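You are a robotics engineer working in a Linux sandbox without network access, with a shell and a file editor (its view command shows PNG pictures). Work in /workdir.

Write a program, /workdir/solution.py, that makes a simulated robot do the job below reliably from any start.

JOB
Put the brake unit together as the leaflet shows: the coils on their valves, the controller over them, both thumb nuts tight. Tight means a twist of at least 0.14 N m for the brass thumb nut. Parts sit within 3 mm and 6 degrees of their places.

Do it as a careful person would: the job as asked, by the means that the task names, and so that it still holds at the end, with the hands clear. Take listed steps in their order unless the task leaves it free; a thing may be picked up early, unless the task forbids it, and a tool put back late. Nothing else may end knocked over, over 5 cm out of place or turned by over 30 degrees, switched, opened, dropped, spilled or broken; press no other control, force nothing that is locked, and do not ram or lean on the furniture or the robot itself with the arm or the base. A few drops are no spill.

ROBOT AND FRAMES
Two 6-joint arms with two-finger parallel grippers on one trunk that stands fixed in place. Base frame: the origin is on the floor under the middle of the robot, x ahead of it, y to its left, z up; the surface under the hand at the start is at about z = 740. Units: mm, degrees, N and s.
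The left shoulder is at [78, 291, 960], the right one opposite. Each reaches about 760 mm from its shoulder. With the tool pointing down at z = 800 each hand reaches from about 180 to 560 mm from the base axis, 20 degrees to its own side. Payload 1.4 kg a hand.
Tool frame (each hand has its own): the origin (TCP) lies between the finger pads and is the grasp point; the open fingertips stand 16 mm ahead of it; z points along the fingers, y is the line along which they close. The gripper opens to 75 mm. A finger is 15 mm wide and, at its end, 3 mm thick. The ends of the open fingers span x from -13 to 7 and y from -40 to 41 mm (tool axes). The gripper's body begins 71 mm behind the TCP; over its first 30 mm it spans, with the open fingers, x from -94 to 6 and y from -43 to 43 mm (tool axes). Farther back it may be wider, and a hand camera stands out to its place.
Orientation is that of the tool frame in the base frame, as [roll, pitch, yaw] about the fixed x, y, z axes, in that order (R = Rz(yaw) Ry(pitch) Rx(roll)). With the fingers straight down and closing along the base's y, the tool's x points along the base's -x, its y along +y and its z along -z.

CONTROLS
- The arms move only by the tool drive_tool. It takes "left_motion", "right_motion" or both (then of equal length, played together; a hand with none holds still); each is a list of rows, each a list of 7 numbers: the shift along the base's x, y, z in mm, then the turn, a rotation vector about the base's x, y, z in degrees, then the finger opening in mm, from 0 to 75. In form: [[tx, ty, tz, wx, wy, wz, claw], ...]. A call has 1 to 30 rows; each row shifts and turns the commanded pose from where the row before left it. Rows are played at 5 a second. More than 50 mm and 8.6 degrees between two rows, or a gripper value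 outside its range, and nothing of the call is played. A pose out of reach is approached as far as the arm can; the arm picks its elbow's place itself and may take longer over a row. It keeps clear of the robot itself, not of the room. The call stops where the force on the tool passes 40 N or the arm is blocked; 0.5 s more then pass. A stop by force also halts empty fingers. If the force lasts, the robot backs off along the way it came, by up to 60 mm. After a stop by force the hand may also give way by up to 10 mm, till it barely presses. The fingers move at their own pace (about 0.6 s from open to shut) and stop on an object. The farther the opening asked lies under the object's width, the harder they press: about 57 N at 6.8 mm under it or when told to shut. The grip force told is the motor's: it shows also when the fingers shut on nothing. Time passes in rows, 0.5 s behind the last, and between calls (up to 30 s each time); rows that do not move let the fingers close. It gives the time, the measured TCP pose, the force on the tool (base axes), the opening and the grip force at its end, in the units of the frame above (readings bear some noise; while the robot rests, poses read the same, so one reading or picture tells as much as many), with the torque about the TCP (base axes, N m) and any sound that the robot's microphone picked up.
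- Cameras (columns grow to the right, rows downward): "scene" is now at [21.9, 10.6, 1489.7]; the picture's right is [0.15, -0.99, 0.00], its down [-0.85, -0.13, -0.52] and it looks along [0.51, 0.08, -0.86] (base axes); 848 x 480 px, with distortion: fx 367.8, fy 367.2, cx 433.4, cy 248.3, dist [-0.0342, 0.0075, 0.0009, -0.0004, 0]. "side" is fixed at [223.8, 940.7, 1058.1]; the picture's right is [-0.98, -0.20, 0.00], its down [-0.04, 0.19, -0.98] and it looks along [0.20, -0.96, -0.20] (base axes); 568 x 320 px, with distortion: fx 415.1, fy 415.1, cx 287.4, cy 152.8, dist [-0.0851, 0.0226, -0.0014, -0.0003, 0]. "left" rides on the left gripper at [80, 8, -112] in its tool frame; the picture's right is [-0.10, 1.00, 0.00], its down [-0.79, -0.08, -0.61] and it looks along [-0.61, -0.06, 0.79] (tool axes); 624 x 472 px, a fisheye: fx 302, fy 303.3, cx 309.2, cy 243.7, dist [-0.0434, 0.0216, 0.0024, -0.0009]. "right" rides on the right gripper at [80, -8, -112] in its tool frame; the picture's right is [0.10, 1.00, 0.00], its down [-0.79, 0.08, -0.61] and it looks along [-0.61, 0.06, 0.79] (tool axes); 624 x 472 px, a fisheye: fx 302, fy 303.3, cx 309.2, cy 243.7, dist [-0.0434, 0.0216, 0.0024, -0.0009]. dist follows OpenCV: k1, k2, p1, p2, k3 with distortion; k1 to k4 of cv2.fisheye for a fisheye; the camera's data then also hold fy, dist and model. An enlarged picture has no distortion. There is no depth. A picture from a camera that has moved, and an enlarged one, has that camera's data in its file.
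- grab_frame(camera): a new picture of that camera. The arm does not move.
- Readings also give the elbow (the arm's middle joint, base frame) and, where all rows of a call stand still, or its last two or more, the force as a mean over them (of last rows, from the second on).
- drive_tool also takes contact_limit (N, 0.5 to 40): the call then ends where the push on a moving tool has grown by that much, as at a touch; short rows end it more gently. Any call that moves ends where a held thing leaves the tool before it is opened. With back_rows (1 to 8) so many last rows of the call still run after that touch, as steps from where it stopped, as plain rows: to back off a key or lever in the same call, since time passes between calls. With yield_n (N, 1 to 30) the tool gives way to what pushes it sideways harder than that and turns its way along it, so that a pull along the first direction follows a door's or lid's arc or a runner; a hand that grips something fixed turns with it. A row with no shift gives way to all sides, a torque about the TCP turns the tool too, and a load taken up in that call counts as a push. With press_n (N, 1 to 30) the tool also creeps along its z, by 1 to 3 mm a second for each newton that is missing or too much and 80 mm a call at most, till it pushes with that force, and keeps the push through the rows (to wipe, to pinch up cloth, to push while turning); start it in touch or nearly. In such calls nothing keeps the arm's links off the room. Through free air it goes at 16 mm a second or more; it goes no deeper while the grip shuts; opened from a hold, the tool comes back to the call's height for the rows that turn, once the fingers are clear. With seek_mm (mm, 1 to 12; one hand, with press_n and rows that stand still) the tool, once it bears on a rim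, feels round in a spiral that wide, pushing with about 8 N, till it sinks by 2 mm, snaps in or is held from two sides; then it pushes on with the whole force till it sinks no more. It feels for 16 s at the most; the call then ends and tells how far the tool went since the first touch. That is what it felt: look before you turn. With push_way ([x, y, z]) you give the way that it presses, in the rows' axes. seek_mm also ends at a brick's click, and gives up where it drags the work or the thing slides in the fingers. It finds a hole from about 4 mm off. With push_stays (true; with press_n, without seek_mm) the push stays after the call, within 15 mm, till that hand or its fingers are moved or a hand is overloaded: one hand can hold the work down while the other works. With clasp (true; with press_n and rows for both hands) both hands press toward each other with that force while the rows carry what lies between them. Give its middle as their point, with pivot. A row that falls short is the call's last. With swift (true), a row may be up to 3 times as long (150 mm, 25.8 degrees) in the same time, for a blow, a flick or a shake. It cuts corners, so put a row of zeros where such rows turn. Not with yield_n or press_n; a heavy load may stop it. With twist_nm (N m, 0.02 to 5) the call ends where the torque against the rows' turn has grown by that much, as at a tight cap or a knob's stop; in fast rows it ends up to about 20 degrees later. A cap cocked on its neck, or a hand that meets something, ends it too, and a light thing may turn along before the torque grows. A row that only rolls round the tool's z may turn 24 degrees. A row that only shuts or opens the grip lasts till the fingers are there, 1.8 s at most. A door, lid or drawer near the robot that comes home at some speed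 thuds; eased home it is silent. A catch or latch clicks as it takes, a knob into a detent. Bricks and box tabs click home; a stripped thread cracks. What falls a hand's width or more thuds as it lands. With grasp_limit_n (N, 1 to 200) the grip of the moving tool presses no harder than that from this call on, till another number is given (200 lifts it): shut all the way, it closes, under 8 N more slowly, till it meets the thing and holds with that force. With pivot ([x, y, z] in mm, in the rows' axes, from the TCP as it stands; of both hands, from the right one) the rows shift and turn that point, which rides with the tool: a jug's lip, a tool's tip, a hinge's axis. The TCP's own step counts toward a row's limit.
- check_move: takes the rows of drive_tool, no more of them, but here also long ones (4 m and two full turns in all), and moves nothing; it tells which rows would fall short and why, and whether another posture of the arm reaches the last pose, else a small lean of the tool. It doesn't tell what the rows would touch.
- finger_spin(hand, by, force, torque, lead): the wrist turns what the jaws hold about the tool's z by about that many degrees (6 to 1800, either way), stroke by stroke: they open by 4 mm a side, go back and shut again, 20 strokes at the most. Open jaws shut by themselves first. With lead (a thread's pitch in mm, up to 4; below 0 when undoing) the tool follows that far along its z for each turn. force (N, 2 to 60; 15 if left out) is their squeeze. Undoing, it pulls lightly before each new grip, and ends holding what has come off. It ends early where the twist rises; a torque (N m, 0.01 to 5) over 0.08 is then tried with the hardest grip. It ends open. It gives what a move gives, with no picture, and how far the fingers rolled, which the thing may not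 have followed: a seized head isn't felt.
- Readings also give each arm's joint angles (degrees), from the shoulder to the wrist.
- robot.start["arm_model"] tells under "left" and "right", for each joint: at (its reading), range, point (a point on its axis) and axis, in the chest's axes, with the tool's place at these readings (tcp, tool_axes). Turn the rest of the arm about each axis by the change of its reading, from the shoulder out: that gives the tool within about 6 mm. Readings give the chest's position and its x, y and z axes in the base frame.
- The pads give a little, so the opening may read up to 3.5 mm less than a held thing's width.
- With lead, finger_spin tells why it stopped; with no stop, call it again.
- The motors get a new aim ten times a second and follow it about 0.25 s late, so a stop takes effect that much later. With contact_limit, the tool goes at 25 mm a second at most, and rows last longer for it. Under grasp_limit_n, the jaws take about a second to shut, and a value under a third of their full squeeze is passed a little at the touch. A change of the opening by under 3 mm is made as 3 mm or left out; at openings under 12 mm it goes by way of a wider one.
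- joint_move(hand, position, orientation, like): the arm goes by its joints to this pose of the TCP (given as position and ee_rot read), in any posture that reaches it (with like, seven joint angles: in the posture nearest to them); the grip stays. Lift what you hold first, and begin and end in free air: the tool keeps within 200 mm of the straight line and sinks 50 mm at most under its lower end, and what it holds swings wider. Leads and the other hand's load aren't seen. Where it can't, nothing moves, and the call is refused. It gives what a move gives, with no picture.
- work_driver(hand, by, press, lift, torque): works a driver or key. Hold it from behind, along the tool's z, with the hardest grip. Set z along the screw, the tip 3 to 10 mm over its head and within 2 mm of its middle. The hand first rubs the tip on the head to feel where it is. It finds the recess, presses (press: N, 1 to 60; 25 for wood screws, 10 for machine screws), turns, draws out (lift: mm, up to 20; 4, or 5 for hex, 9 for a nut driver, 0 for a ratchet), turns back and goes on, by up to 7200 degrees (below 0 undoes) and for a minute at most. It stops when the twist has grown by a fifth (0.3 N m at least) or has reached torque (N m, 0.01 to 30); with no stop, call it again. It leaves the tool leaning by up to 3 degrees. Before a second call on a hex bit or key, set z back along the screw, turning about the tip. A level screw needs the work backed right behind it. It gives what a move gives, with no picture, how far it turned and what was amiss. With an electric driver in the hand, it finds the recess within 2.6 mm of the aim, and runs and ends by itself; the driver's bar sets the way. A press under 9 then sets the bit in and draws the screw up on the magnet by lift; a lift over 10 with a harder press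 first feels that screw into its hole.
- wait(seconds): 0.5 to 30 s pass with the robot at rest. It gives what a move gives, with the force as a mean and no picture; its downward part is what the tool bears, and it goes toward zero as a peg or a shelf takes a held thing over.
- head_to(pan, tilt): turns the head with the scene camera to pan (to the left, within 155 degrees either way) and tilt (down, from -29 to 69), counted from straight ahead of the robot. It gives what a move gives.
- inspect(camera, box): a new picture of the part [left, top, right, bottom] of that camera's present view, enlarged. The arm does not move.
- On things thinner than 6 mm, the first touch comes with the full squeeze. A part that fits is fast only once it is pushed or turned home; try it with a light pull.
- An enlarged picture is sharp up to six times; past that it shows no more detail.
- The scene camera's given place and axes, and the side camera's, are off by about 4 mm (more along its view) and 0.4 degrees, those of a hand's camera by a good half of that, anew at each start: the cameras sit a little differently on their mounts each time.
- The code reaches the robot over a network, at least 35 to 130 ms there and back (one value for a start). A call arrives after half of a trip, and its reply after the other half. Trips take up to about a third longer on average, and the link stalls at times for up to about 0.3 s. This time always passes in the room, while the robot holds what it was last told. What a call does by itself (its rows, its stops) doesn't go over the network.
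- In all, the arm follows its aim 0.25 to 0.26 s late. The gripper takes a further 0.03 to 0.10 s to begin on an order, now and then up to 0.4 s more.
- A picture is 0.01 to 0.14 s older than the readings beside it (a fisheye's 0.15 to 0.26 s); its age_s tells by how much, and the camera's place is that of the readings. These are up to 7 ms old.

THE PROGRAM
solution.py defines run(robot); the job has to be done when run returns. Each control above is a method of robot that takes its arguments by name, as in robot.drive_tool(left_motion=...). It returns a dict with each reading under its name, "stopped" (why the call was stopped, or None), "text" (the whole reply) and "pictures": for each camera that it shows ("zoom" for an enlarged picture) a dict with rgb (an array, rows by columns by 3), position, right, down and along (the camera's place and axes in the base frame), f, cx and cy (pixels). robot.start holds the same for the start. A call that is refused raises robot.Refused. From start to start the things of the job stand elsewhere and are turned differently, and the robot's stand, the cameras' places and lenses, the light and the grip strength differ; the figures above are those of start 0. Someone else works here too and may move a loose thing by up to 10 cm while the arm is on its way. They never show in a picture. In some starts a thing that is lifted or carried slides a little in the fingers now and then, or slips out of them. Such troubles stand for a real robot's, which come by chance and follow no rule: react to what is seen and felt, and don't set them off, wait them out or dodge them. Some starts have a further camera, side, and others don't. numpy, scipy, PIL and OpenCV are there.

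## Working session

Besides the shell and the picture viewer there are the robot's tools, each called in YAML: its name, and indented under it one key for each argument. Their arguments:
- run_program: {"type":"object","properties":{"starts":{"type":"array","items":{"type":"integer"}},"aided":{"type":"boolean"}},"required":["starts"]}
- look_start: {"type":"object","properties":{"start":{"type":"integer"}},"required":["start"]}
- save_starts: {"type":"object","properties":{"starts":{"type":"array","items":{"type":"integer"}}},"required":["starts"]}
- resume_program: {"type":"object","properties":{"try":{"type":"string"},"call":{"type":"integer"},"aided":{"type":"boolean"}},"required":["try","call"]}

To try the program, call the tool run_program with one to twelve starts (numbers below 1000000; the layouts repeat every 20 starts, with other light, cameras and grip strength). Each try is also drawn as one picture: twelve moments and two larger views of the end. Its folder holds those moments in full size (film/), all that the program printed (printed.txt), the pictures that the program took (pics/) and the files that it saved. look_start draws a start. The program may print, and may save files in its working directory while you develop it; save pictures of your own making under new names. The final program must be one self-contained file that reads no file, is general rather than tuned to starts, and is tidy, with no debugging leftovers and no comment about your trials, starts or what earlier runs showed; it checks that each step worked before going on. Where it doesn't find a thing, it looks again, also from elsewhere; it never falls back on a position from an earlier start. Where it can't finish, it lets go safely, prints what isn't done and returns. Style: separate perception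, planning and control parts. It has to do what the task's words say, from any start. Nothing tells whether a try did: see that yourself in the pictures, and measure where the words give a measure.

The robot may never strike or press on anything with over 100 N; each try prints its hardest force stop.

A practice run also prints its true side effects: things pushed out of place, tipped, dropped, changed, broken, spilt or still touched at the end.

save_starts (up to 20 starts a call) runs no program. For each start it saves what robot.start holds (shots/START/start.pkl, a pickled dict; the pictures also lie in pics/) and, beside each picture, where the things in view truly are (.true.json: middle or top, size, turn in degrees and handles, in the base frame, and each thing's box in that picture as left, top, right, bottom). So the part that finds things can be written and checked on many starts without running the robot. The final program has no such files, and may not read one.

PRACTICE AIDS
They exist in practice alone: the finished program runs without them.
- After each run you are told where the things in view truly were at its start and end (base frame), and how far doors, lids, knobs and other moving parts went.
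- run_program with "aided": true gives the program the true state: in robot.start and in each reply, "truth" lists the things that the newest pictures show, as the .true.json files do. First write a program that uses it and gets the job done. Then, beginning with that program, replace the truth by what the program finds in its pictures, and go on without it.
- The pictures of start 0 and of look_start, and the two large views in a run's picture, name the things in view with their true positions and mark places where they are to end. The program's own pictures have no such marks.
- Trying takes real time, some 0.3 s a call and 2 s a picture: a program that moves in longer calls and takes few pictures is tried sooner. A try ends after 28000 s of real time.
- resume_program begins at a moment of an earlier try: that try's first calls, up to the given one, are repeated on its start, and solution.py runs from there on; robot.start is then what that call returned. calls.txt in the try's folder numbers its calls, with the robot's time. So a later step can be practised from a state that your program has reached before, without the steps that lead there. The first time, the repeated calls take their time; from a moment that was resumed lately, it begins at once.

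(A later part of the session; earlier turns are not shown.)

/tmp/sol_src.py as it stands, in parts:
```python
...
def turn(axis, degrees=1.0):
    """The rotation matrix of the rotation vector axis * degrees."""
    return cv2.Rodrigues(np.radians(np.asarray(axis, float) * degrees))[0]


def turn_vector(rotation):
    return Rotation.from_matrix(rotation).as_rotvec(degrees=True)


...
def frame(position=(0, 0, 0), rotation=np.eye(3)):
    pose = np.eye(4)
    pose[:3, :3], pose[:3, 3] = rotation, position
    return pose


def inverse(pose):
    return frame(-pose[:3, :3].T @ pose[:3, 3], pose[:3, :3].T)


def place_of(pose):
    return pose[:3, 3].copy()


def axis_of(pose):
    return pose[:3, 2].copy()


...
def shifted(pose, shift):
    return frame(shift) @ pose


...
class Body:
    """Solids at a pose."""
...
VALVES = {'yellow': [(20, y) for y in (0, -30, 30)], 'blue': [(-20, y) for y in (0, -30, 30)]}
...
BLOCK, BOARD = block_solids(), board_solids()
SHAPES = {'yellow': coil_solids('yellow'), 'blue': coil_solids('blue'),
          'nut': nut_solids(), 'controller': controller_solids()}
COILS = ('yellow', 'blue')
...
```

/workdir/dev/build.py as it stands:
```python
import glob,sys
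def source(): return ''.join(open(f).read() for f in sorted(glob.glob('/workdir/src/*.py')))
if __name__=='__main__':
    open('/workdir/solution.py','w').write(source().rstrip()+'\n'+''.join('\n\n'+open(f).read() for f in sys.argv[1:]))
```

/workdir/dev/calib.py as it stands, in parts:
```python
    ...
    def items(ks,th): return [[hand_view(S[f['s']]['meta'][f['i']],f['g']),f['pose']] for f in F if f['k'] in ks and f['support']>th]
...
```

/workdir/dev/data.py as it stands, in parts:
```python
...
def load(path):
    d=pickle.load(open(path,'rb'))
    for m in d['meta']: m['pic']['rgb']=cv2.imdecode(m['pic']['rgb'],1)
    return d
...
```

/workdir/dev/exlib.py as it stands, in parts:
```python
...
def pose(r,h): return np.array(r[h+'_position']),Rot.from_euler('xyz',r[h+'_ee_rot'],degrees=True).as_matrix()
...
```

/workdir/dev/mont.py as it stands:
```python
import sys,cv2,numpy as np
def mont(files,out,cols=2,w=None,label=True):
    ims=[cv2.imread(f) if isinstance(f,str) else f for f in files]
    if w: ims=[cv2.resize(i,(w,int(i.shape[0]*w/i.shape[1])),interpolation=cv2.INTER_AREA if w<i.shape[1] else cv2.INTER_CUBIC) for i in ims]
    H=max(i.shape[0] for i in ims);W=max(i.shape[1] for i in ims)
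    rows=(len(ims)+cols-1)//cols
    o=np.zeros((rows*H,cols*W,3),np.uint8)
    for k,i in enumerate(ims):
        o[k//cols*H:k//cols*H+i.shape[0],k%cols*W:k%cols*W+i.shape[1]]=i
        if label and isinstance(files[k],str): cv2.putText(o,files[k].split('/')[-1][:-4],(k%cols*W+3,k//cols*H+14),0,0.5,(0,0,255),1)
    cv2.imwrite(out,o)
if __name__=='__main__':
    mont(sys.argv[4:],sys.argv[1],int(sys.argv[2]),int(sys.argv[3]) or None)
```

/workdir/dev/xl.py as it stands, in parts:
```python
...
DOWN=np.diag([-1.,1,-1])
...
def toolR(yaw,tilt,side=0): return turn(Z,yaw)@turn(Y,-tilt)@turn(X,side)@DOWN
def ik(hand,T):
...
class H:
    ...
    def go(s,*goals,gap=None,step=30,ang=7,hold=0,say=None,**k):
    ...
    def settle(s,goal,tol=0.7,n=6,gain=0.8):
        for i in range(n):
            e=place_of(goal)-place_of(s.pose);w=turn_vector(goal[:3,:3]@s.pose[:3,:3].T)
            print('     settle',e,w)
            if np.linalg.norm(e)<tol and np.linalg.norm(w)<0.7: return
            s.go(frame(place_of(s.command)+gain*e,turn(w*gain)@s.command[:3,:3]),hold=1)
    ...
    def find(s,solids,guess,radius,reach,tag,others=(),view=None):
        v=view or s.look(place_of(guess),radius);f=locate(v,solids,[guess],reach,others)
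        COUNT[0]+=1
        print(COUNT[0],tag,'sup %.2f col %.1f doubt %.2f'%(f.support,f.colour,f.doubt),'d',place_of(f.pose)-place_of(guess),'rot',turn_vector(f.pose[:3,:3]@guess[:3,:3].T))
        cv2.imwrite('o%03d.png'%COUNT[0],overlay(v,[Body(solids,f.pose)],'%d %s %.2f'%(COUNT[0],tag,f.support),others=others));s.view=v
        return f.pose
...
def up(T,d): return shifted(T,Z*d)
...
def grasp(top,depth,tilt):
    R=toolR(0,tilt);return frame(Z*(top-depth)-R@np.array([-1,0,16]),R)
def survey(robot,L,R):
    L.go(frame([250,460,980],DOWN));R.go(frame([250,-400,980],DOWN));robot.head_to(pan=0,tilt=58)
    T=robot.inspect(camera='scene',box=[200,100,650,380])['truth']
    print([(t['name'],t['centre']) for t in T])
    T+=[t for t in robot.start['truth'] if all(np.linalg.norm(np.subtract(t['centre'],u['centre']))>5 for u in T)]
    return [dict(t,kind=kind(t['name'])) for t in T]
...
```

```bash
cd /workdir; head -50 runs/010_start40/printed.txt | cut -c1-170; grep -E "coil in|=====|held sup|STOP" runs/010_start40/printed.txt; tail -3 runs/010_start40/calls.txt; cd runs/010_start40; python3 ../../dev/mont.py ../../view/a.png 4 400 o001.png o003.png o004.png o005.png o007.png o009.png o011.png o064.png
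```

```text
[('yellow valve coil', [650.0, 179.0, 751.0]), ('yellow valve coil', [553.0, 387.0, 751.0]), ('yellow valve coil', [382.0, 211.0, 751.0]), ('blue valve coil', [367.0, 154
===== yellow [650. 179. 751.] tilt 35 yaw -11.589785895757753 -27.86246898247625
   hover l t10.5 p [642.  183.  814.3] err [1.8 2.  2.8] rot [ 0.2  0.4 -0.1] F [-2.7  0.7  1.2] M [4. 2. 0.] gap 42.0 0.1  
1 see sup 0.89 col 2.9 doubt 0.15 d [ 5.6 -1.  -0.3] rot [ 0.4 -0.1  0. ]
   near l t12.3 p [646.9 181.8 775.9] err [1.2 1.9 0.7] rot [-0.2  0.3  0.1] F [-5.8  1.   1. ] M [ 1.  5. -2.] gap 42.0 0.0  
2 near sup 0.83 col 2.6 doubt 0.09 d [-0.6 -0.7  0.5] rot [ 0. -0. -0.]
   down l t13.9 p [645.7 180.6 762.4] err [0.5 1.4 0.7] rot [ 0.1  0.4 -0.1] F [-4.5  1.5  0.8] M [-5.  4. -2.] gap 42.0 0.0  
     settle [-0.5 -1.4 -0.7] [-0.1 -0.4  0.1]
     settle [-0.4  0.6  0.1] [-0.1 -0.2  0.2]
3 at sup 0.81 col 2.7 doubt 0.08 d [-0.4 -1.8  0.4] rot [-0.  -0.1 -0. ]
   shut l t17.8 p [645.9 178.2 761.9] err [1.1 0.1 0.7] rot [ 0.1  0.1 -0.1] F [ 1.3 -0.1 -0.2] M [ 0. -4.  1.] gap 20.7 16.0  
   lift l t19.0 p [644.3 179.7 787.6] err [-0.5  1.6 -3.6] rot [ 0.1  0.4 -0. ] F [ 1.5 -0.3 -2.3] M [-6. -4. -2.] gap 20.7 16.3  
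4 held sup 0.84 col 2.6 doubt 0.09 d [-0.4  0.9  2. ] rot [-0.2  0.1  0. ]
   hover l t22.8 p [503.9  63.9 877.3] err [-1.4  0.3 -1.3] rot [ 0.3  0.2 -0. ] F [ 1.5 -0.5  0.1] M [ 7.  5. -5.] gap 20.7 15.7  
5 block sup 0.86 col 2.1 doubt 0.16 d [ 6.1 -0.8 -0.1] rot [0.4 0.1 1.1]
   near l t24.8 p [509.7  62.  846.3] err [-1.7 -0.6  0.8] rot [ 0.   0.4 -0.4] F [-0.1 -0.3  1.3] M [ 1.  7. -3.] gap 20.7 15.9  
6 held sup 0.83 col 2.7 doubt 0.09 d [ 0.1  0.4 -0.1] rot [ 0.1 -0.1 -0. ]
7 block sup 0.85 col 2.1 doubt 0.14 d [ 0.1  0.4 -0.1] rot [ 0.1 -0.   0. ]
     settle [ 1.6  0.6 -3.8] [ 0.  -0.4  0.4]
     settle [-0.1 -0.3 -0.1] [-0.3 -0.   0.2]
8 block sup 0.85 col 2.0 doubt 0.14 d [-0.5 -0.4 -0.2] rot [-0.  0. -0.]
   in8 l t28.4 p [512.5  62.8 835.3] err [-0.2 -0.4  0.9] rot [ 0.3  0.4 -0.4] F [-1.2  0.6  2.3] M [5. 4. 1.] gap 20.7 15.3  
   in18 l t30.0 p [511.9  63.6 825. ] err [-0.8  0.3  0.6] rot [ 0.2  0.5 -0.4] F [ 0.  -1.   1.6] M [6. 4. 1.] gap 20.7 15.9  
9 block sup 0.80 col 2.0 doubt 0.15 d [0.2 0.4 0.1] rot [-0.  -0.1  0. ]
10 held sup 0.83 col 2.7 doubt 0.09 d [-0.3 -0.5  0.1] rot [-0.1  0.1  0. ]
   coil in block [ 0.6  0.3 11.5] tilt 0.29446976433520183
   open l t32.3 p [512.1  63.7 824. ] err [-0.6  0.4 -0.4] rot [ 0.4  0.5 -0.3] F [-2.3  0.9  0.9] M [ 0.  3. -5.] gap 28.7 0.0  
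   up l t33.7 p [514.1  61.6 869.7] err [ 1.4 -1.7  0.3] rot [ 0.2  0.  -0.3] F [ 0.1  0.2 -1.9] M [ 0. -2. -2.] gap 28.7 0.0  
11 placed sup 0.85 col 2.9 doubt 0.11 d [ 0.  -1.7  0.7] rot [-0.1 -0.2 -0. ]
     truth [([515.0, 60.0, 805.0], 88.0, 0), ([553.0, 387.0, 751.0], -135.0, 0), ([382.0, 211.0, 751.0], -4.0, 0)]
===== yellow [553. 387. 751.] tilt 20 yaw 10.007979801441337 -30.740527351789513
   hover l t38.3 p [550.8 383.3 818. ] err [ 4.1 -2.6  4.3] rot [-0.1  0.1 -0.1] F [-0.3  0.2  1.1] M [-3.  1. -6.] gap 41.7 0.0  
12 see sup 0.90 col 2.9 doubt 0.15 d [ 3.7  0.2 -2.2] rot [0.8 0.3 0. ]
   near l t40.0 p [552.8 384.1 777.2] err [ 2.4 -1.9  1.6] rot [-0.4 -0.2  0.1] F [-0.1 -0.5  0.9] M [-3. -1.  0.] gap 41.7 0.1  
13 near sup 0.82 col 2.8 doubt 0.09 d [-0.3 -0.4  0.2] rot [-0.   0.1  0. ]
   down l t41.6 p [549.4 383.  762.7] err [-0.7 -2.5  0.9] rot [-0.1  0.3 -0.1] F [1.2 1.1 1. ] M [-3.  6. -1.] gap 41.7 0.1  
     settle [ 0.7  2.5 -0.9] [ 0.1 -0.3  0.1]
     settle [1.  0.6 2. ] [ 0.  -0.1 -0.1]
     settle [-2.7 -0.4 -0.7] [-0.1  0.4 -0.1]
14 at sup 0.82 col 2.6 doubt 0.08 d [0.  2.3 0.3] rot [-0.  0.  0.]
   shut l t47.5 p [550.4 386.8 761.6] err [ 1.  -0.9 -0.4] rot [-0.1 -0.   0. ] F [-0.3 -0.2  0.2] M [ 3.  1. -2.] gap 21.7 15.0  
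   lift l t48.6 p [550.1 387.4 787. ] err [ 0.7 -0.3 -5. ] rot [-0.1  0.   0.1] F [ 0.4 -0.3 -1.9] M [ 1. -1.  0.] gap 21.7 15.2  
15 held sup 0.85 col 2.6 doubt 0.09 d [-0.7  0.6  1.5] rot [-0.3 -0.1  0. ]
   hover l t53.4 p [508.2  32.3 883. ] err [-0.4  0.   1.8] rot [0.2 0.3 0.2] F [ 0.9 -0.8  0.3] M [-1. -1.  2.] gap 21.7 15.6  
16 block sup 0.86 col 2.2 doubt 0.14 d [ 5.5 -1.  -0.6] rot [ 0.6 -0.1  0.9]
   near l t55.4 p [513.7  30.7 848.6] err [-0.7 -0.2  1.3] rot [ 0.   0.4 -0.3] F [ 0.1 -0.   0.7] M [-4.  4.  1.] gap 21.7 15.4  
17 held sup 0.84 col 2.8 doubt 0.09 d [ 0.2  0.2 -0.5] rot [ 0.1  0.  -0. ]
18 block sup 0.85 col 2.1 doubt 0.12 d [-0.1  0.1 -0.1] rot [ 0.1 -0.1  0.1]
     settle [ 0.3  0.  -3.9] [ 0.  -0.5  0.4]
     settle [-0.5  0.2 -0.3] [ 0.  -0.1  0.2]
===== yellow [650. 179. 751.] tilt 35 yaw -11.589785895757753 -27.86246898247625
4 held sup 0.84 col 2.6 doubt 0.09 d [-0.4  0.9  2. ] rot [-0.2  0.1  0. ]
6 held sup 0.83 col 2.7 doubt 0.09 d [ 0.1  0.4 -0.1] rot [ 0.1 -0.1 -0. ]
10 held sup 0.83 col 2.7 doubt 0.09 d [-0.3 -0.5  0.1] rot [-0.1  0.1  0. ]
   coil in block [ 0.6  0.3 11.5] tilt 0.29446976433520183
===== yellow [553. 387. 751.] tilt 20 yaw 10.007979801441337 -30.740527351789513
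15 held sup 0.85 col 2.6 doubt 0.09 d [-0.7  0.6  1.5] rot [-0.3 -0.1  0. ]
17 held sup 0.84 col 2.8 doubt 0.09 d [ 0.2  0.2 -0.5] rot [ 0.1  0.  -0. ]
21 held sup 0.84 col 2.7 doubt 0.09 d [-0.4 -0.1  0.2] rot [-0. -0. -0.]
   coil in block [ 0.   0.3 10.8] tilt 0.2819289618379544
===== yellow [382. 211. 751.] tilt 15 yaw -15.450666679328634 -24.82314037288866
26 held sup 0.85 col 2.5 doubt 0.09 d [-0.  1.  1.] rot [-0.1  0.1  0. ]
28 held sup 0.84 col 2.7 doubt 0.09 d [-0.2  0.2 -0.2] rot [0.1 0.  0. ]
32 held sup 0.83 col 2.8 doubt 0.09 d [ 0.1 -0.  -0. ] rot [-0.1 -0.1 -0. ]
   coil in block [-0.6 -0.2  9.7] tilt 0.15849038504434834
===== blue [367. 154. 751.] tilt 10 yaw -25.43436022584002 -30.1013045655997
37 held sup 0.84 col 2.0 doubt 0.09 d [ 0.1  1.1 -0.4] rot [-0.   0.6  0. ]
39 held sup 0.84 col 2.3 doubt 0.09 d [ 0.  -0.  -0.2] rot [ 0. -0. -0.]
43 held sup 0.83 col 2.3 doubt 0.09 d [-0.1 -0.3 -0.4] rot [-0.  0.  0.]
   coil in block [-0.3 -0.2 14.1] tilt 0.13236003763652177
===== blue [510. 255. 759.] tilt 15 yaw -5.710593137499642 -33.11134196037203
48 held sup 0.82 col 2.2 doubt 0.09 d [-1.2  1.   0.7] rot [-0. -0. -0.]
50 held sup 0.84 col 2.4 doubt 0.09 d [-0.   0.2  0.1] rot [0. 0. 0.]
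54 held sup 0.83 col 2.5 doubt 0.09 d [ 0.2 -0.  -0.3] rot [-0.  0.  0.]
   coil in block [-0.2  0.3 11.9] tilt 0.19334052289667347
===== blue [450. 309. 759.] tilt 10 yaw 1.3219756595369827 -26.896236965493376
59 held sup 0.81 col 2.0 doubt 0.10 d [-0.7  1.   0.9] rot [-0.  -0.3 -0. ]
61 held sup 0.85 col 2.3 doubt 0.09 d [-0.3 -0.2 -0.1] rot [0. 0. 0.]
65 held sup 0.84 col 2.3 doubt 0.09 d [ 0.  -0.   0.1] rot [-0.  0.  0.]
   coil in block [ 0.4  0.2 15.9] tilt 0.03803440008298801
171 191.6 s drive_tool
172 191.7 s inspect
173 196.1 s drive_tool
```

View /workdir/view/a.png

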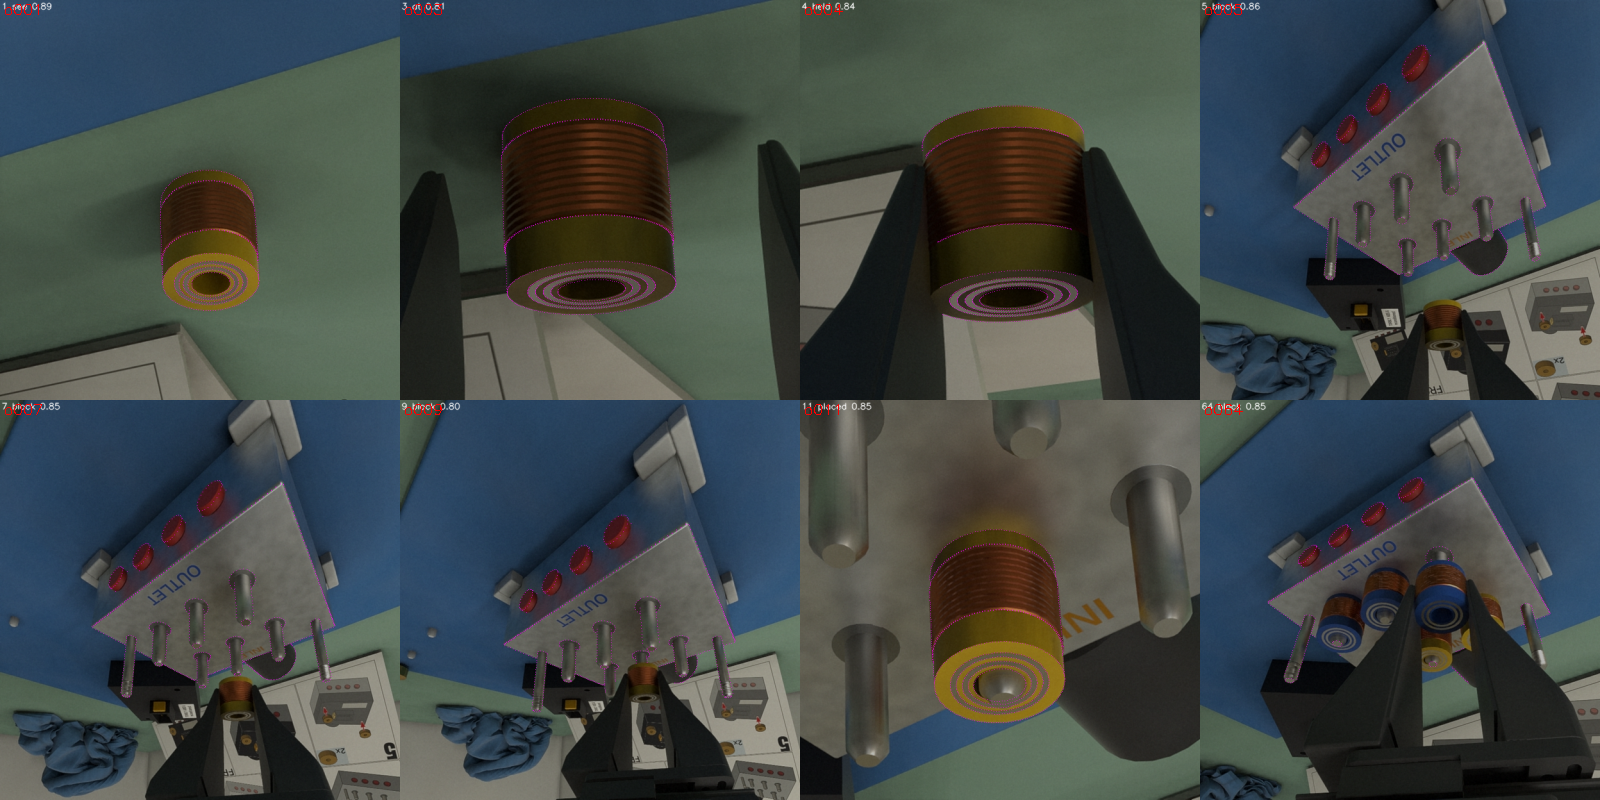

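```bash
cd /workdir && cat > dev/ex5.py <<'E'
def run(robot):
    L,R=H(robot,'left'),H(robot,'right');T=survey(robot,L,R)
    B=frame(np.array([t for t in T if t['kind']=='block'][0]['centre'])+[-28,0,3])
    t=[t for t in T if t['kind']=='controller'][0];C=frame(np.array(t['centre'])+[0,0,7.5],turn(Z,t['yaw']+90));k='controller';h=R
    seat=frame((0,0,32))
    for tilt in range(10,60,5):
        G=frame(rotation=turn(Z,90))@grasp(17,17-2.5-6*np.sin(np.radians(tilt)),tilt)
        a,b=ik('right',up(C@G,50)),ik('right',up(B@seat@G,70));print(tilt,a,b)
        if a[0]<500 and b[0]<500: break
    hov=up(C@G,60)
    h.go(frame([*place_of(h.command)[:2],930],h.command[:3,:3]),frame([*place_of(hov)[:2],930],hov[:3,:3]),hov,gap=45,hold=2,say='hover')
    c=h.find(SHAPES[k],C,100,25,'see')
    h.go(up(c@G,20),hold=2,say='near');c=h.find(SHAPES[k],c,100,6,'near')
    h.go(c@G,step=8,hold=1,say='down');h.settle(c@G,1.2,3);c=h.find(SHAPES[k],c,100,6,'at')
    h.go(h.command,gap=0,hold=2,say='shut',grasp_limit_n=200)
    h.go(up(h.command,30),hold=2,say='lift')
    held=inverse(h.pose)@h.find(SHAPES[k],h.pose@inverse(G),100,6,'held')
    h.go(up(h.command,130),frame([400,-60,950],toolR(90,70)),hold=2,say='show')
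    held=inverse(h.pose)@h.find(SHAPES[k],h.pose@held,100,6,'held')
    L.go(frame([400,150,950],toolR(-90,45)),hold=2,say='look')
    L.find(SHAPES[k],h.pose@held,110,25,'under')
    L.go(frame([410,90,950],toolR(-80,35)),hold=2,say='look')
    L.find(SHAPES[k],h.pose@held,110,25,'under')
    L.go(frame([400,200,950],toolR(-90,35)),frame([250,460,980],DOWN))
    hov=up(B@seat@inverse(held),75)
    h.go(hov,hold=2,say='hover')
    held=inverse(h.pose)@h.find(SHAPES[k],h.pose@held,100,6,'held')
    def oth(b): return [Body(SHAPES[k],h.pose@held)]+[Body(SHAPES[kk],b@frame((x,y,11))) for kk in COILS for x,y in VALVES[kk]]
    b=h.find(BLOCK,B,110,25,'block',oth(B))
    h.go(b@up(seat,50)@inverse(held),hold=2,say='near')
    b=h.find(BLOCK,b,110,6,'block',oth(b))
    held=inverse(h.pose)@h.find(SHAPES[k],h.pose@held,100,4,'held')
    robot.inspect(camera='scene',box=[330,150,470,230])
    h.settle(b@up(seat,44)@inverse(held))
    b=h.find(BLOCK,b,110,4,'block',oth(b))
    print('rel',place_of(inverse(b@seat)@h.pose@held),turn_vector((inverse(b@seat)@h.pose@held)[:3,:3]))
    for i in range(9):
        h.go(shifted(h.command,-axis_of(b)*5),step=2.5,hold=1,say='in',contact_limit=10)
        b=h.find(BLOCK,b,110,4,'block',oth(b))
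        v=h.view;held=inverse(h.pose)@h.find(SHAPES[k],h.pose@held,100,4,'held',view=v)
        print('rel',place_of(inverse(b@seat)@h.pose@held),turn_vector((inverse(b@seat)@h.pose@held)[:3,:3]))
    h.go(h.command,gap=40,hold=3,say='open')
    h.go(up(h.command,50),hold=2,say='up')
    h.go(frame([250,-400,980],DOWN))
    robot.inspect(camera='scene',box=[330,150,470,230])
E
python3 dev/build.py dev/xl.py dev/ex5.py
```

```text
(no output)
```

resume_program:
  try: "010_start40"
  call: 173
  aided: true

```text
start 40: the program crashed; ended at 199 s after 6 calls; force stops 0; side effects: none; picture: runs/011_start40/film.png
truly, at the start (base frame, mm): yellow valve coil middle [650.0, 179.0, 751.0], turned 103.0 degrees; yellow valve coil middle [553.0, 387.0, 751.0], turned -135.0 degrees; yellow valve coil middle [382.0, 211.0, 751.0], turned -4.0 degrees; blue valve coil middle [367.0, 154.0, 751.0], turned -25.0 degrees; blue valve coil middle [510.0, 255.0, 759.0], turned -177.0 degrees; blue valve coil middle [450.0, 309.0, 759.0], turned 16.0 degrees; brake controller middle [591.0, -102.0, 772.0], turned 142.0 degrees; brass thumb nut middle [428.0, -208.0, 755.0], turned 53.0 degrees; brass thumb nut middle [322.0, -124.0, 747.0], turned 28.0 degrees; brake valve block middle [522.0, 60.0, 791.0], turned -90.0 degrees; short blue kit board middle [505.0, 60.0, 748.0], turned -90.0 degrees
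truly, at the end (base frame, mm): yellow valve coil middle [515.0, 60.0, 805.0], turned 92.0 degrees; yellow valve coil middle [515.0, 30.0, 805.0], turned -177.0 degrees; yellow valve coil middle [515.0, 91.0, 805.0], turned -10.0 degrees; blue valve coil middle [475.0, 60.0, 805.0], turned -29.0 degrees; blue valve coil middle [475.0, 31.0, 805.0], turned 156.0 degrees; blue valve coil middle [475.0, 90.0, 805.0], turned -12.0 degrees; brake controller middle [591.0, -102.0, 772.0], turned 142.0 degrees; brass thumb nut middle [428.0, -208.0, 755.0], turned 53.0 degrees; brass thumb nut middle [322.0, -124.0, 747.0], turned 28.0 degrees
[('yellow valve coil', [515.0, 60.0, 805.0]), ('yellow valve coil', [515.0, 30.0, 805.0]), ('yellow valve coil', [515.0, 91.0, 805.0]), ('blue valve coil', [475.0, 60.0, 805.0]), ('blue valve coil', [475.0, 31.0, 805.0]), ('blue valve coil', [475.0, 90.0, 805.0]), ('brake controller', [591.0, -102.0, 772.0]), ('brass thumb nut', [428.0, -208.0, 755.0]), ('brass thumb nut', [322.0, -124.0, 747.0])]
Traceback (most recent call last):
  File "solution.py", line 718, in run
    B=frame(np.array([t for t in T if t['kind']=='block'][0]['centre'])+[-28,0,3])
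                     ~~~~~~~~~~~~~~~~~~~~~~~~~~~~~~~~~~~~^^^
IndexError: list index out of range
```

```bash
cd /workdir && sed -i "s/^    B=frame(np.array(\[t for t in T if t\['kind'\]=='block'\].*/    B=frame((494.5,60,794))/" dev/ex5.py && sed -i "/print(\[(t\['name'\]/d" dev/xl.py && python3 dev/build.py dev/xl.py dev/ex5.py
```

```text
(no output)
```

resume_program:
  try: "010_start40"
  call: 173
  aided: true

```text
start 40: the program ran to its end; ended at 264 s after 63 calls; force stops 1, the hardest at 40 N; side effects: none; picture: runs/012_start40/film.png
truly, at the start (base frame, mm): yellow valve coil middle [650.0, 179.0, 751.0], turned 103.0 degrees; yellow valve coil middle [553.0, 387.0, 751.0], turned -135.0 degrees; yellow valve coil middle [382.0, 211.0, 751.0], turned -4.0 degrees; blue valve coil middle [367.0, 154.0, 751.0], turned -25.0 degrees; blue valve coil middle [510.0, 255.0, 759.0], turned -177.0 degrees; blue valve coil middle [450.0, 309.0, 759.0], turned 16.0 degrees; brake controller middle [591.0, -102.0, 772.0], turned 142.0 degrees; brass thumb nut middle [428.0, -208.0, 755.0], turned 53.0 degrees; brass thumb nut middle [322.0, -124.0, 747.0], turned 28.0 degrees; brake valve block middle [522.0, 60.0, 791.0], turned -90.0 degrees; short blue kit board middle [505.0, 60.0, 748.0], turned -90.0 degrees
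truly, at the end (base frame, mm): yellow valve coil middle [515.0, 60.0, 805.0], turned 92.0 degrees; yellow valve coil middle [515.0, 30.0, 805.0], turned -177.0 degrees; yellow valve coil middle [515.0, 91.0, 805.0], turned -10.0 degrees; blue valve coil middle [475.0, 60.0, 805.0], turned -29.0 degrees; blue valve coil middle [475.0, 31.0, 805.0], turned 156.0 degrees; blue valve coil middle [475.0, 90.0, 805.0], turned -12.0 degrees; brake controller middle [522.0, -55.0, 793.0], turned -162.0 degrees; brass thumb nut middle [428.0, -208.0, 755.0], turned 53.0 degrees; brass thumb nut middle [322.0, -124.0, 747.0], turned 28.0 degrees; blue t-shirt middle [658.0, -441.0, 784.0], its own corners (two of the hem, then the upper outer ends) [[650.0, -348.0, 743.0], [677.0, -452.0, 742.0], [529.0, -361.0, 752.0], [717.0, -373.0, 741.0]], the middle of its top edge [626.0, -552.0, 744.0], 12% lying open
 gap 23.7 57.3  
19 block sup 0.59 col -2.7 doubt 1.26 d [ 0.5 -3.8 -4.2] rot [-1.5  0.   0.6]
20 held sup 0.88 col 2.3 doubt 0.26 d [ 0.4 -0.2 -0.1] rot [-0. -0.  0.]
rel [ 61.3 -56.1 -73.9] [ 24.8  33.6 -68. ]
   in r t247.6 p [530.  -19.3 900.4] err [ 432.4 -750.7 -151.8] rot [   8.7  -52.5 -124.6] F [ 5.5  4.  -0.7] M [ 0. -1. -4.] gap 23.7 56.9  
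21 block sup 0.22 col -2.6 doubt 1.31 d [ 1.8 -5.1 -1.6] rot [ 1.9 -0.5 -3.6]
22 held sup 0.88 col 2.3 doubt 0.26 d [-0.1  0.3  0.4] rot [ 0.   0.1 -0. ]
rel [ 63.3 -51.6 -68.3] [ 23.6  30.9 -65.2]
   in r t249.7 p [531.  -22.1 896.4] err [ 433.5 -749.9 -152.3] rot [   8.8  -52.3 -124.6] F [ 6.5  4.9 -2.1] M [ 0. -4. -2.] gap 23.7 57.1  
23 block sup 0.23 col -2.6 doubt 1.34 d [-0.1 -2.2 -2.5] rot [ 0.1 -0.4  1. ]
24 held sup 0.86 col 2.3 doubt 0.27 d [-0.2 -0.2  0.3] rot [-0.  -0.1 -0. ]
rel [ 63.1 -51.9 -70.8] [ 23.2  31.7 -65.9]
   in r t251.9 p [531.  -26.8 892.3] err [ 433.5 -751.  -152.9] rot [   8.8  -52.3 -124.6] F [ 5.1  3.8 -2.2] M [-3. -4. -3.] gap 23.7 56.9  
25 block sup 0.19 col -2.7 doubt 1.61 d [-1.8 -3.8 -5.4] rot [-2.4  1.6  1.2]
26 held sup 0.86 col 2.3 doubt 0.26 d [ 0.1  0.4 -0.2] rot [ 0.   0.1 -0. ]
rel [ 63.3 -53.6 -72.4] [ 26.1  32.7 -67.1]
   in r t253.8 p [530.6 -30.4 888.7] err [ 433.1 -750.9 -153.2] rot [   8.7  -52.4 -124.7] F [ 5.8  4.5 -2. ] M [ 1.  1. -5.] gap 23.7 56.9  
27 block sup 0.23 col -2.7 doubt 1.20 d [ 0.2 -0.5 -1.6] rot [ 5.7  0.  -1.8]
28 held sup 0.86 col 2.3 doubt 0.26 d [-0.1 -0.3  0. ] rot [-0.  -0.   0.1]
rel [ 64.6 -57.3 -69.3] [ 21.4  28.3 -67. ]
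   in r t255.6 p [530.2 -33.3 885.8] err [ 432.8 -750.4 -152.4] rot [   8.6  -52.3 -124.5] F [ 5.8  3.8 -1.2] M [-4.  1. -7.] gap 23.7 56.8  
29 block sup 0.16 col -2.5 doubt 1.61 d [ 3.4  2.5 -0.8] rot [-0.5  2.8 -0.8]
30 held sup 0.86 col 2.3 doubt 0.26 d [ 0.2 -0.1 -0.3] rot [ 0.1 -0.  -0. ]
rel [ 61.6 -60.8 -72.7] [ 23.7  26.2 -67.5]
   open r t257.6 p [532.2 -33.2 886.5] err [ 434.8 -750.3 -151.7] rot [   9.3  -52.3 -124.5] F [ 5.5  3.6 -0.2] M [-4.  1. -1.] gap 39.6 0.1  
   up r t259.0 p [534.3 -32.1 940.8] err [ 436.9 -749.2 -147.4] rot [  10.7  -52.3 -124.9] F [-4.2 -2.9 -1. ] M [ 1. -2. -4.] gap 39.6 0.1  
   STOP r t263.6 p [ 609.8 -573.   892.1] err [ 359.8 -173.   -87.9] rot [-35.3 -38.5 -43.7] F [ 7.2 -2.3  1.3] M [ 1.  6. -1.] gap 39.6 0.0 stopped in row 21 (right hand): the force on the tool passed its limit at 40 N (the readings are from after the stop); the commanded pose is now the measured one
```

```bash
cd /workdir && head -50 runs/012_start40/printed.txt | cut -c1-220; cd runs/012_start40; python3 ../../dev/mont.py ../../view/a.png 4 400 o001.png o003.png o004.png o005.png o006.png o007.png o008.png o009.png
```

```text
10 (np.float64(561.558950989584), np.float64(-57.13904232216897)) (np.float64(578.4257218360234), np.float64(49.097478939234826))
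15 (np.float64(550.2299943726483), np.float64(-58.05376346950144)) (np.float64(564.9895454064653), np.float64(49.82529439381805))
20 (np.float64(539.082542995938), np.float64(-58.82331399636719)) (np.float64(551.4532993277961), np.float64(50.3763210965677))
25 (np.float64(528.1527427709261), np.float64(-59.4379453014189)) (np.float64(537.851156857886), np.float64(50.73365251445075))
30 (np.float64(517.4722720407327), np.float64(-59.881918654013624)) (np.float64(524.2132086585425), np.float64(50.87359071453317))
35 (np.float64(507.06571480807713), np.float64(-60.13142788229811)) (np.float64(510.5636337061293), np.float64(50.76347529528796))
40 (np.float64(496.94672840223615), np.float64(-60.15138579632815)) (np.float64(496.91831206062653), np.float64(50.3586027203497))
   hover r t203.2 p [ 581.5 -102.1  932.7] err [-0.8 -6.9 75.2] rot [1.  0.1 1. ] F [-1.7 -1.7  0.6] M [4. 0. 6.] gap 45.0 0.1  
1 see sup 0.56 col 2.2 doubt 0.30 d [21.5 19.7 28.3] rot [ 3.3 -5.  -1.2]
   near r t206.0 p [597.  -85.8 914.7] err [-5.4 -9.5 69.4] rot [0.  1.5 0.9] F [ 1.2  0.6 -0.5] M [-2.  2.  1.] gap 45.0 0.0  
2 near sup 0.51 col 2.0 doubt 0.25 d [ -1.3  -7.  -11.4] rot [-3.  -0.1 -0.1]
   down r t208.2 p [598.5 -87.8 890.2] err [-2.5 -5.4 76.6] rot [0.9 0.2 0.7] F [-5.1 -4.2 -0.5] M [10.  1.  2.] gap 45.0 0.0  
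     settle [  2.5   5.4 -76.6] [-0.9 -0.2 -0.7]
     settle [  2.7   2.1 -13. ] [ 0.4 -0.8 -0.3]
     settle [ 1.6  2.1 -3.4] [ 0.6 -0.8 -0.1]
3 at sup 0.40 col 2.3 doubt 0.29 d [-7.1 -5.7 -8.2] rot [ 0.8  0.6 -0.2]
   shut r t213.4 p [598.6 -85.3 810.6] err [ -8.  -10.5  71.4] rot [-0.9  1.8  0.6] F [3.2 2.  0.2] M [-6.  5. -3.] gap 23.7 57.2  
   lift r t214.6 p [600.  -82.9 836.3] err [-6.6 -8.1 67.1] rot [-0.1  1.8  1. ] F [ 3.7  2.5 -3.9] M [ 1. -3.  0.] gap 23.7 57.0  
4 held sup 0.50 col 2.4 doubt 0.25 d [-5.   4.7 -3.7] rot [-1.8  1.   0.5]
   show r t216.1 p [597.4 -83.7 902.7] err [197.4 -23.7 -47.3] rot [ -11.1   31.4 -125.5] F [-0.1  0.7 -4.1] M [-3. -7. -1.] gap 23.7 57.2  
5 held sup 0.47 col 2.4 doubt 0.20 d [-7.7  0.8 -1.8] rot [ 2.2 -3.4  1.7]
   look l t220.5 p [402.1 150.3 952.7] err [2.1 0.3 2.7] rot [ 0.4 -0.2  0.2] F [-3.  -0.3 -0.8] M [1. 4. 3.] gap 29.2 0.1  
6 under sup 0.84 col 2.4 doubt 0.47 d [ -6.4 -13.6 -18.6] rot [ 0.9  8.  -0.9]
   look l t222.8 p [411.   88.9 954.9] err [ 1.  -1.1  4.9] rot [-0.  -0.3 -0.2] F [-3.3  0.8 -0.9] M [-3. -3. -4.] gap 29.2 0.0  
7 under sup 0.83 col 2.3 doubt 0.36 d [ -3.1 -11.8 -15.5] rot [ 0.7  7.5 -0.4]
   hover r t228.2 p [597.8 -83.6 904.1] err [ 108.  -146.9  -19.1] rot [   8.3   -2.8 -126.6] F [-12.5  -7.8  -5. ] M [-3. -7. -1.] gap 23.7 56.9  
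8 held sup 0.87 col 2.4 doubt 0.10 d [-1.1  7.   4.6] rot [ 0.8  2.6 -2.1]
9 block sup 0.26 col -1.1 doubt 8.81 d [-15.3   4.4  62.2] rot [-24.5  12.4 -10.1]
   near r t230.2 p [597.8 -83.6 904. ] err [  92.7 -193.5  -37.6] rot [   4.7  -34.2 -116.9] F [-12.   -5.7  -5.1] M [  0. -10.  -1.] gap 23.7 56.9  
10 block sup 0.20 col -1.1 doubt 0.49 d [-22.6 -15.4  12.1] rot [-10.6  -3.6  11.5]
11 held sup 0.86 col 2.4 doubt 0.10 d [-0.  0. -0.] rot [-0.  0.  0.]
     settle [-132.   193.2   35.8] [-18.6  43.6 123.7]
     settle [-82.5 126.   26.9] [-12.   27.6  80.9]
     settle [-75.3 124.4  28.5] [-10.6  26.3  77.8]
     settle [-76.8 120.2  20.6] [-12.2  26.3  76.1]
     settle [-73.3 119.8  26.7] [-11.   25.4  75.2]
     settle [-69.2 115.2  21.4] [-11.3  25.   72.4]
12 block sup 0.12 col -2.8 doubt 1.96 d [-3.3  3.4 -5.5] rot [-0.2  0.1 -0.3]
rel [ 68.4 -71.4 -22.7] [ 19.4  20.5 -68.4]
   in r t239.2 p [532.8  -3.6 916.6] err [ 435.2 -749.6 -149.1] rot [   9.7  -52.2 -124.9] F [-5.2 -2.8 -4. ] M [ 5. -9. -8.] gap 23.7 57.1  
13 block sup 0.16 col -2.5 doubt 2.15 d [-1.1 -5.3  7.6] rot [-8.6 -2.3  1.6]
14 held sup 0.88 col 2.3 doubt 0.26 d [ 0.1 -0.3 -0.2] rot [-0.   0.   0.1]
rel [ 70.7 -60.9 -45.8] [ 24.9  28.1 -66.5]
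   in r t241.3 p [531.   -7.6 912.6] err [ 433.7 -750.1 -149.6] rot [   9.1  -52.3 -124.7] F [-1.5 -1.3 -3.4] M [ 2. -7. -8.] gap 23.7 56.5  
15 block sup 0.59 col -2.6 doubt 0.83 d [ 4.1 -5.3  4.4] rot [-5.6 -1.2  3.2]
16 held sup 0.89 col 2.3 doubt 0.26 d [ 0.1 -0.4 -0. ] rot [-0.1 -0.1  0. ]
rel [ 62.8 -53.4 -60.2] [ 27.8  34.  -67.1]
   in r t243.3 p [529.5 -12.9 907.3] err [ 432.1 -751.6 -151.7] rot [   8.6  -52.4 -124.5] F [ 5.6  4.5 -0.4] M [-2.  0. -4.] gap 23.7 57.2  
17 block sup 0.51 col -2.7 doubt 1.30 d [-0.7  6.5  3.8] rot [ 3.8 -0.6  0.4]
18 held sup 0.88 col 2.3 doubt 0.26 d [-0.2  0.4 -0.2] rot [ 0.1 -0.   0. ]
```

View /workdir/view/a.png

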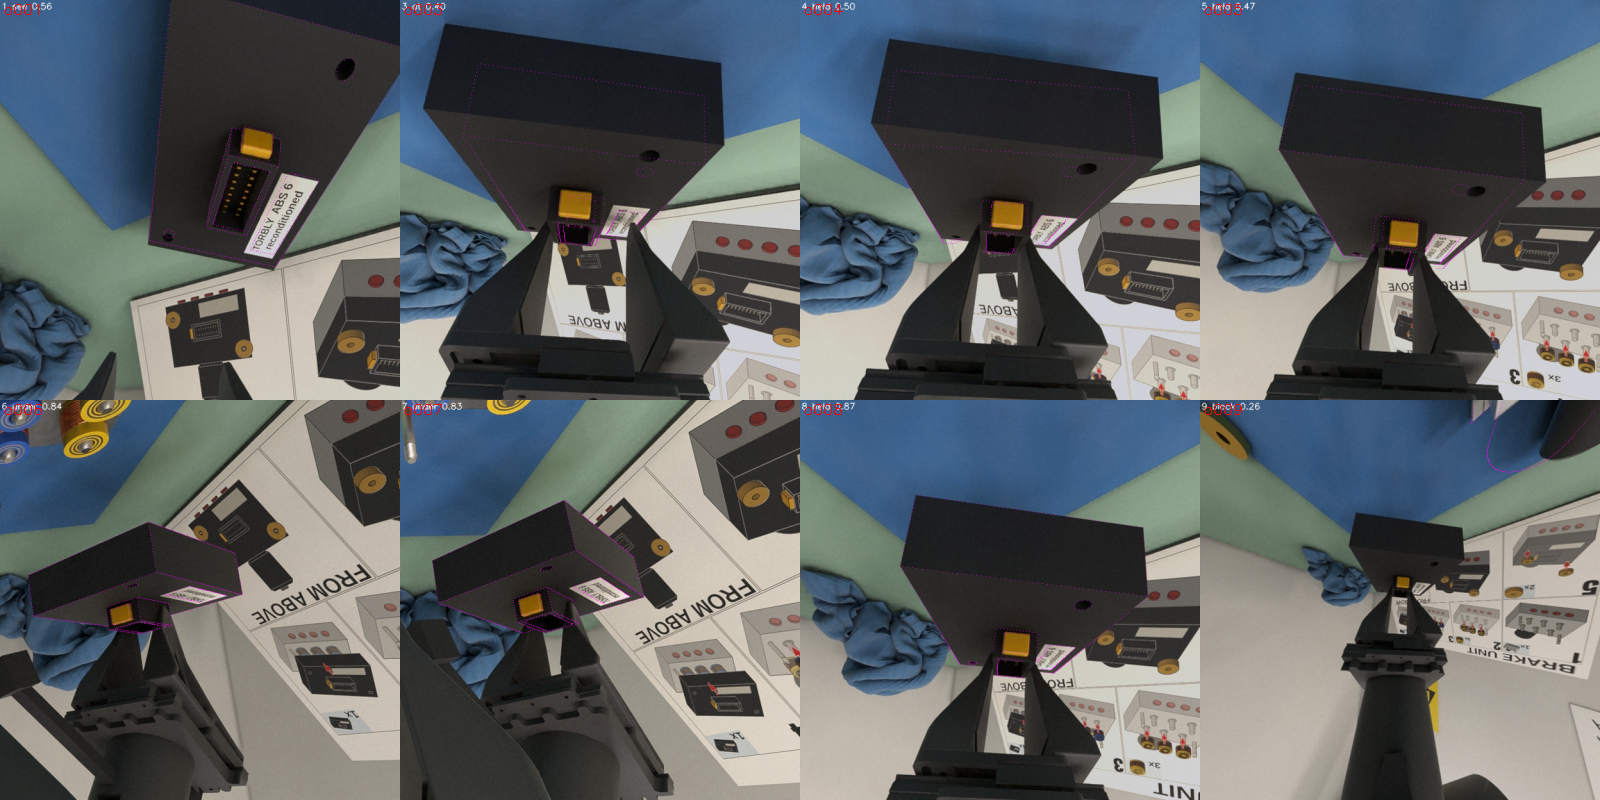

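```bash
cd /workdir
python3 - <<'E'
import pickle
s=pickle.load(open('/workdir/shots/0/start.pkl','rb'))
for k,v in s['arm_model']['left'].items(): print(k,v)
print([k for k in s])
E
ls runs/012_start40; sed -n 5,12p runs/012_start40/calls.txt
```

```text
at [25.84, 6.64, 0.0, 96.9, 76.28, 89.71, 25.53]
range [[-148.0, 173.0], [-88.0, 118.0], [0.0, 0.0], [2.0, 175.0], [-88.0, 88.0], [2.0, 178.0], [-118.0, 118.0]]
point [[60.0, 300.0, -40.9], [78.0, 291.3, 0.0], [78.0, 291.3, 0.0], [105.5, 277.9, 262.2], [332.5, 168.0, 263.2], [368.3, 150.7, 189.3], [332.7, 167.7, 153.9]]
axis [[0.0, 0.0, -1.0], [0.4358, 0.9, 0.0], [0.0, 0.0, 0.0], [0.4358, 0.9, 0.0], [0.4358, 0.9, 0.0], [0.9, -0.4358, 0.0031], [-0.0006, 0.0059, 1.0]]
slides [False, False, False, False, False, False, False]
tcp [288.8, 167.2, 22.9]
tool_axes [[-1.0, 0.0054, -0.0006], [0.0054, 1.0, -0.0059], [0.0006, -0.0059, -1.0]]
['stopped', 'text', 'time_s', 'left_position', 'left_ee_rot', 'left_contact_force', 'left_moment', 'left_finger_gap', 'left_grip_force', 'left_joint angles', 'left_elbow', 'right_position', 'right_ee_rot', 'right_contact_force', 'right_moment', 'right_finger_gap', 'right_grip_force', 'right_joint angles', 'right_elbow', 'chest position', 'chest axes', 'head pan, tilt', 'pictures', 'arm_model']
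calls.txt
film
film.png
o001.png
o002.png
o003.png
o004.png
o005.png
o006.png
o007.png
o008.png
o009.png
o010.png
o011.png
o012.png
o013.png
o014.png
o015.png
o016.png
o017.png
o018.png
o019.png
o020.png
o021.png
o022.png
o023.png
o024.png
o025.png
o026.png
o027.png
o028.png
o029.png
o030.png
pics
printed.txt
solution.py
5 10.5 s drive_tool
6 10.5 s inspect
7 10.6 s grab_frame
8 12.3 s drive_tool
9 12.4 s inspect
10 13.9 s drive_tool
11 14.9 s drive_tool
12 15.0 s inspect
```

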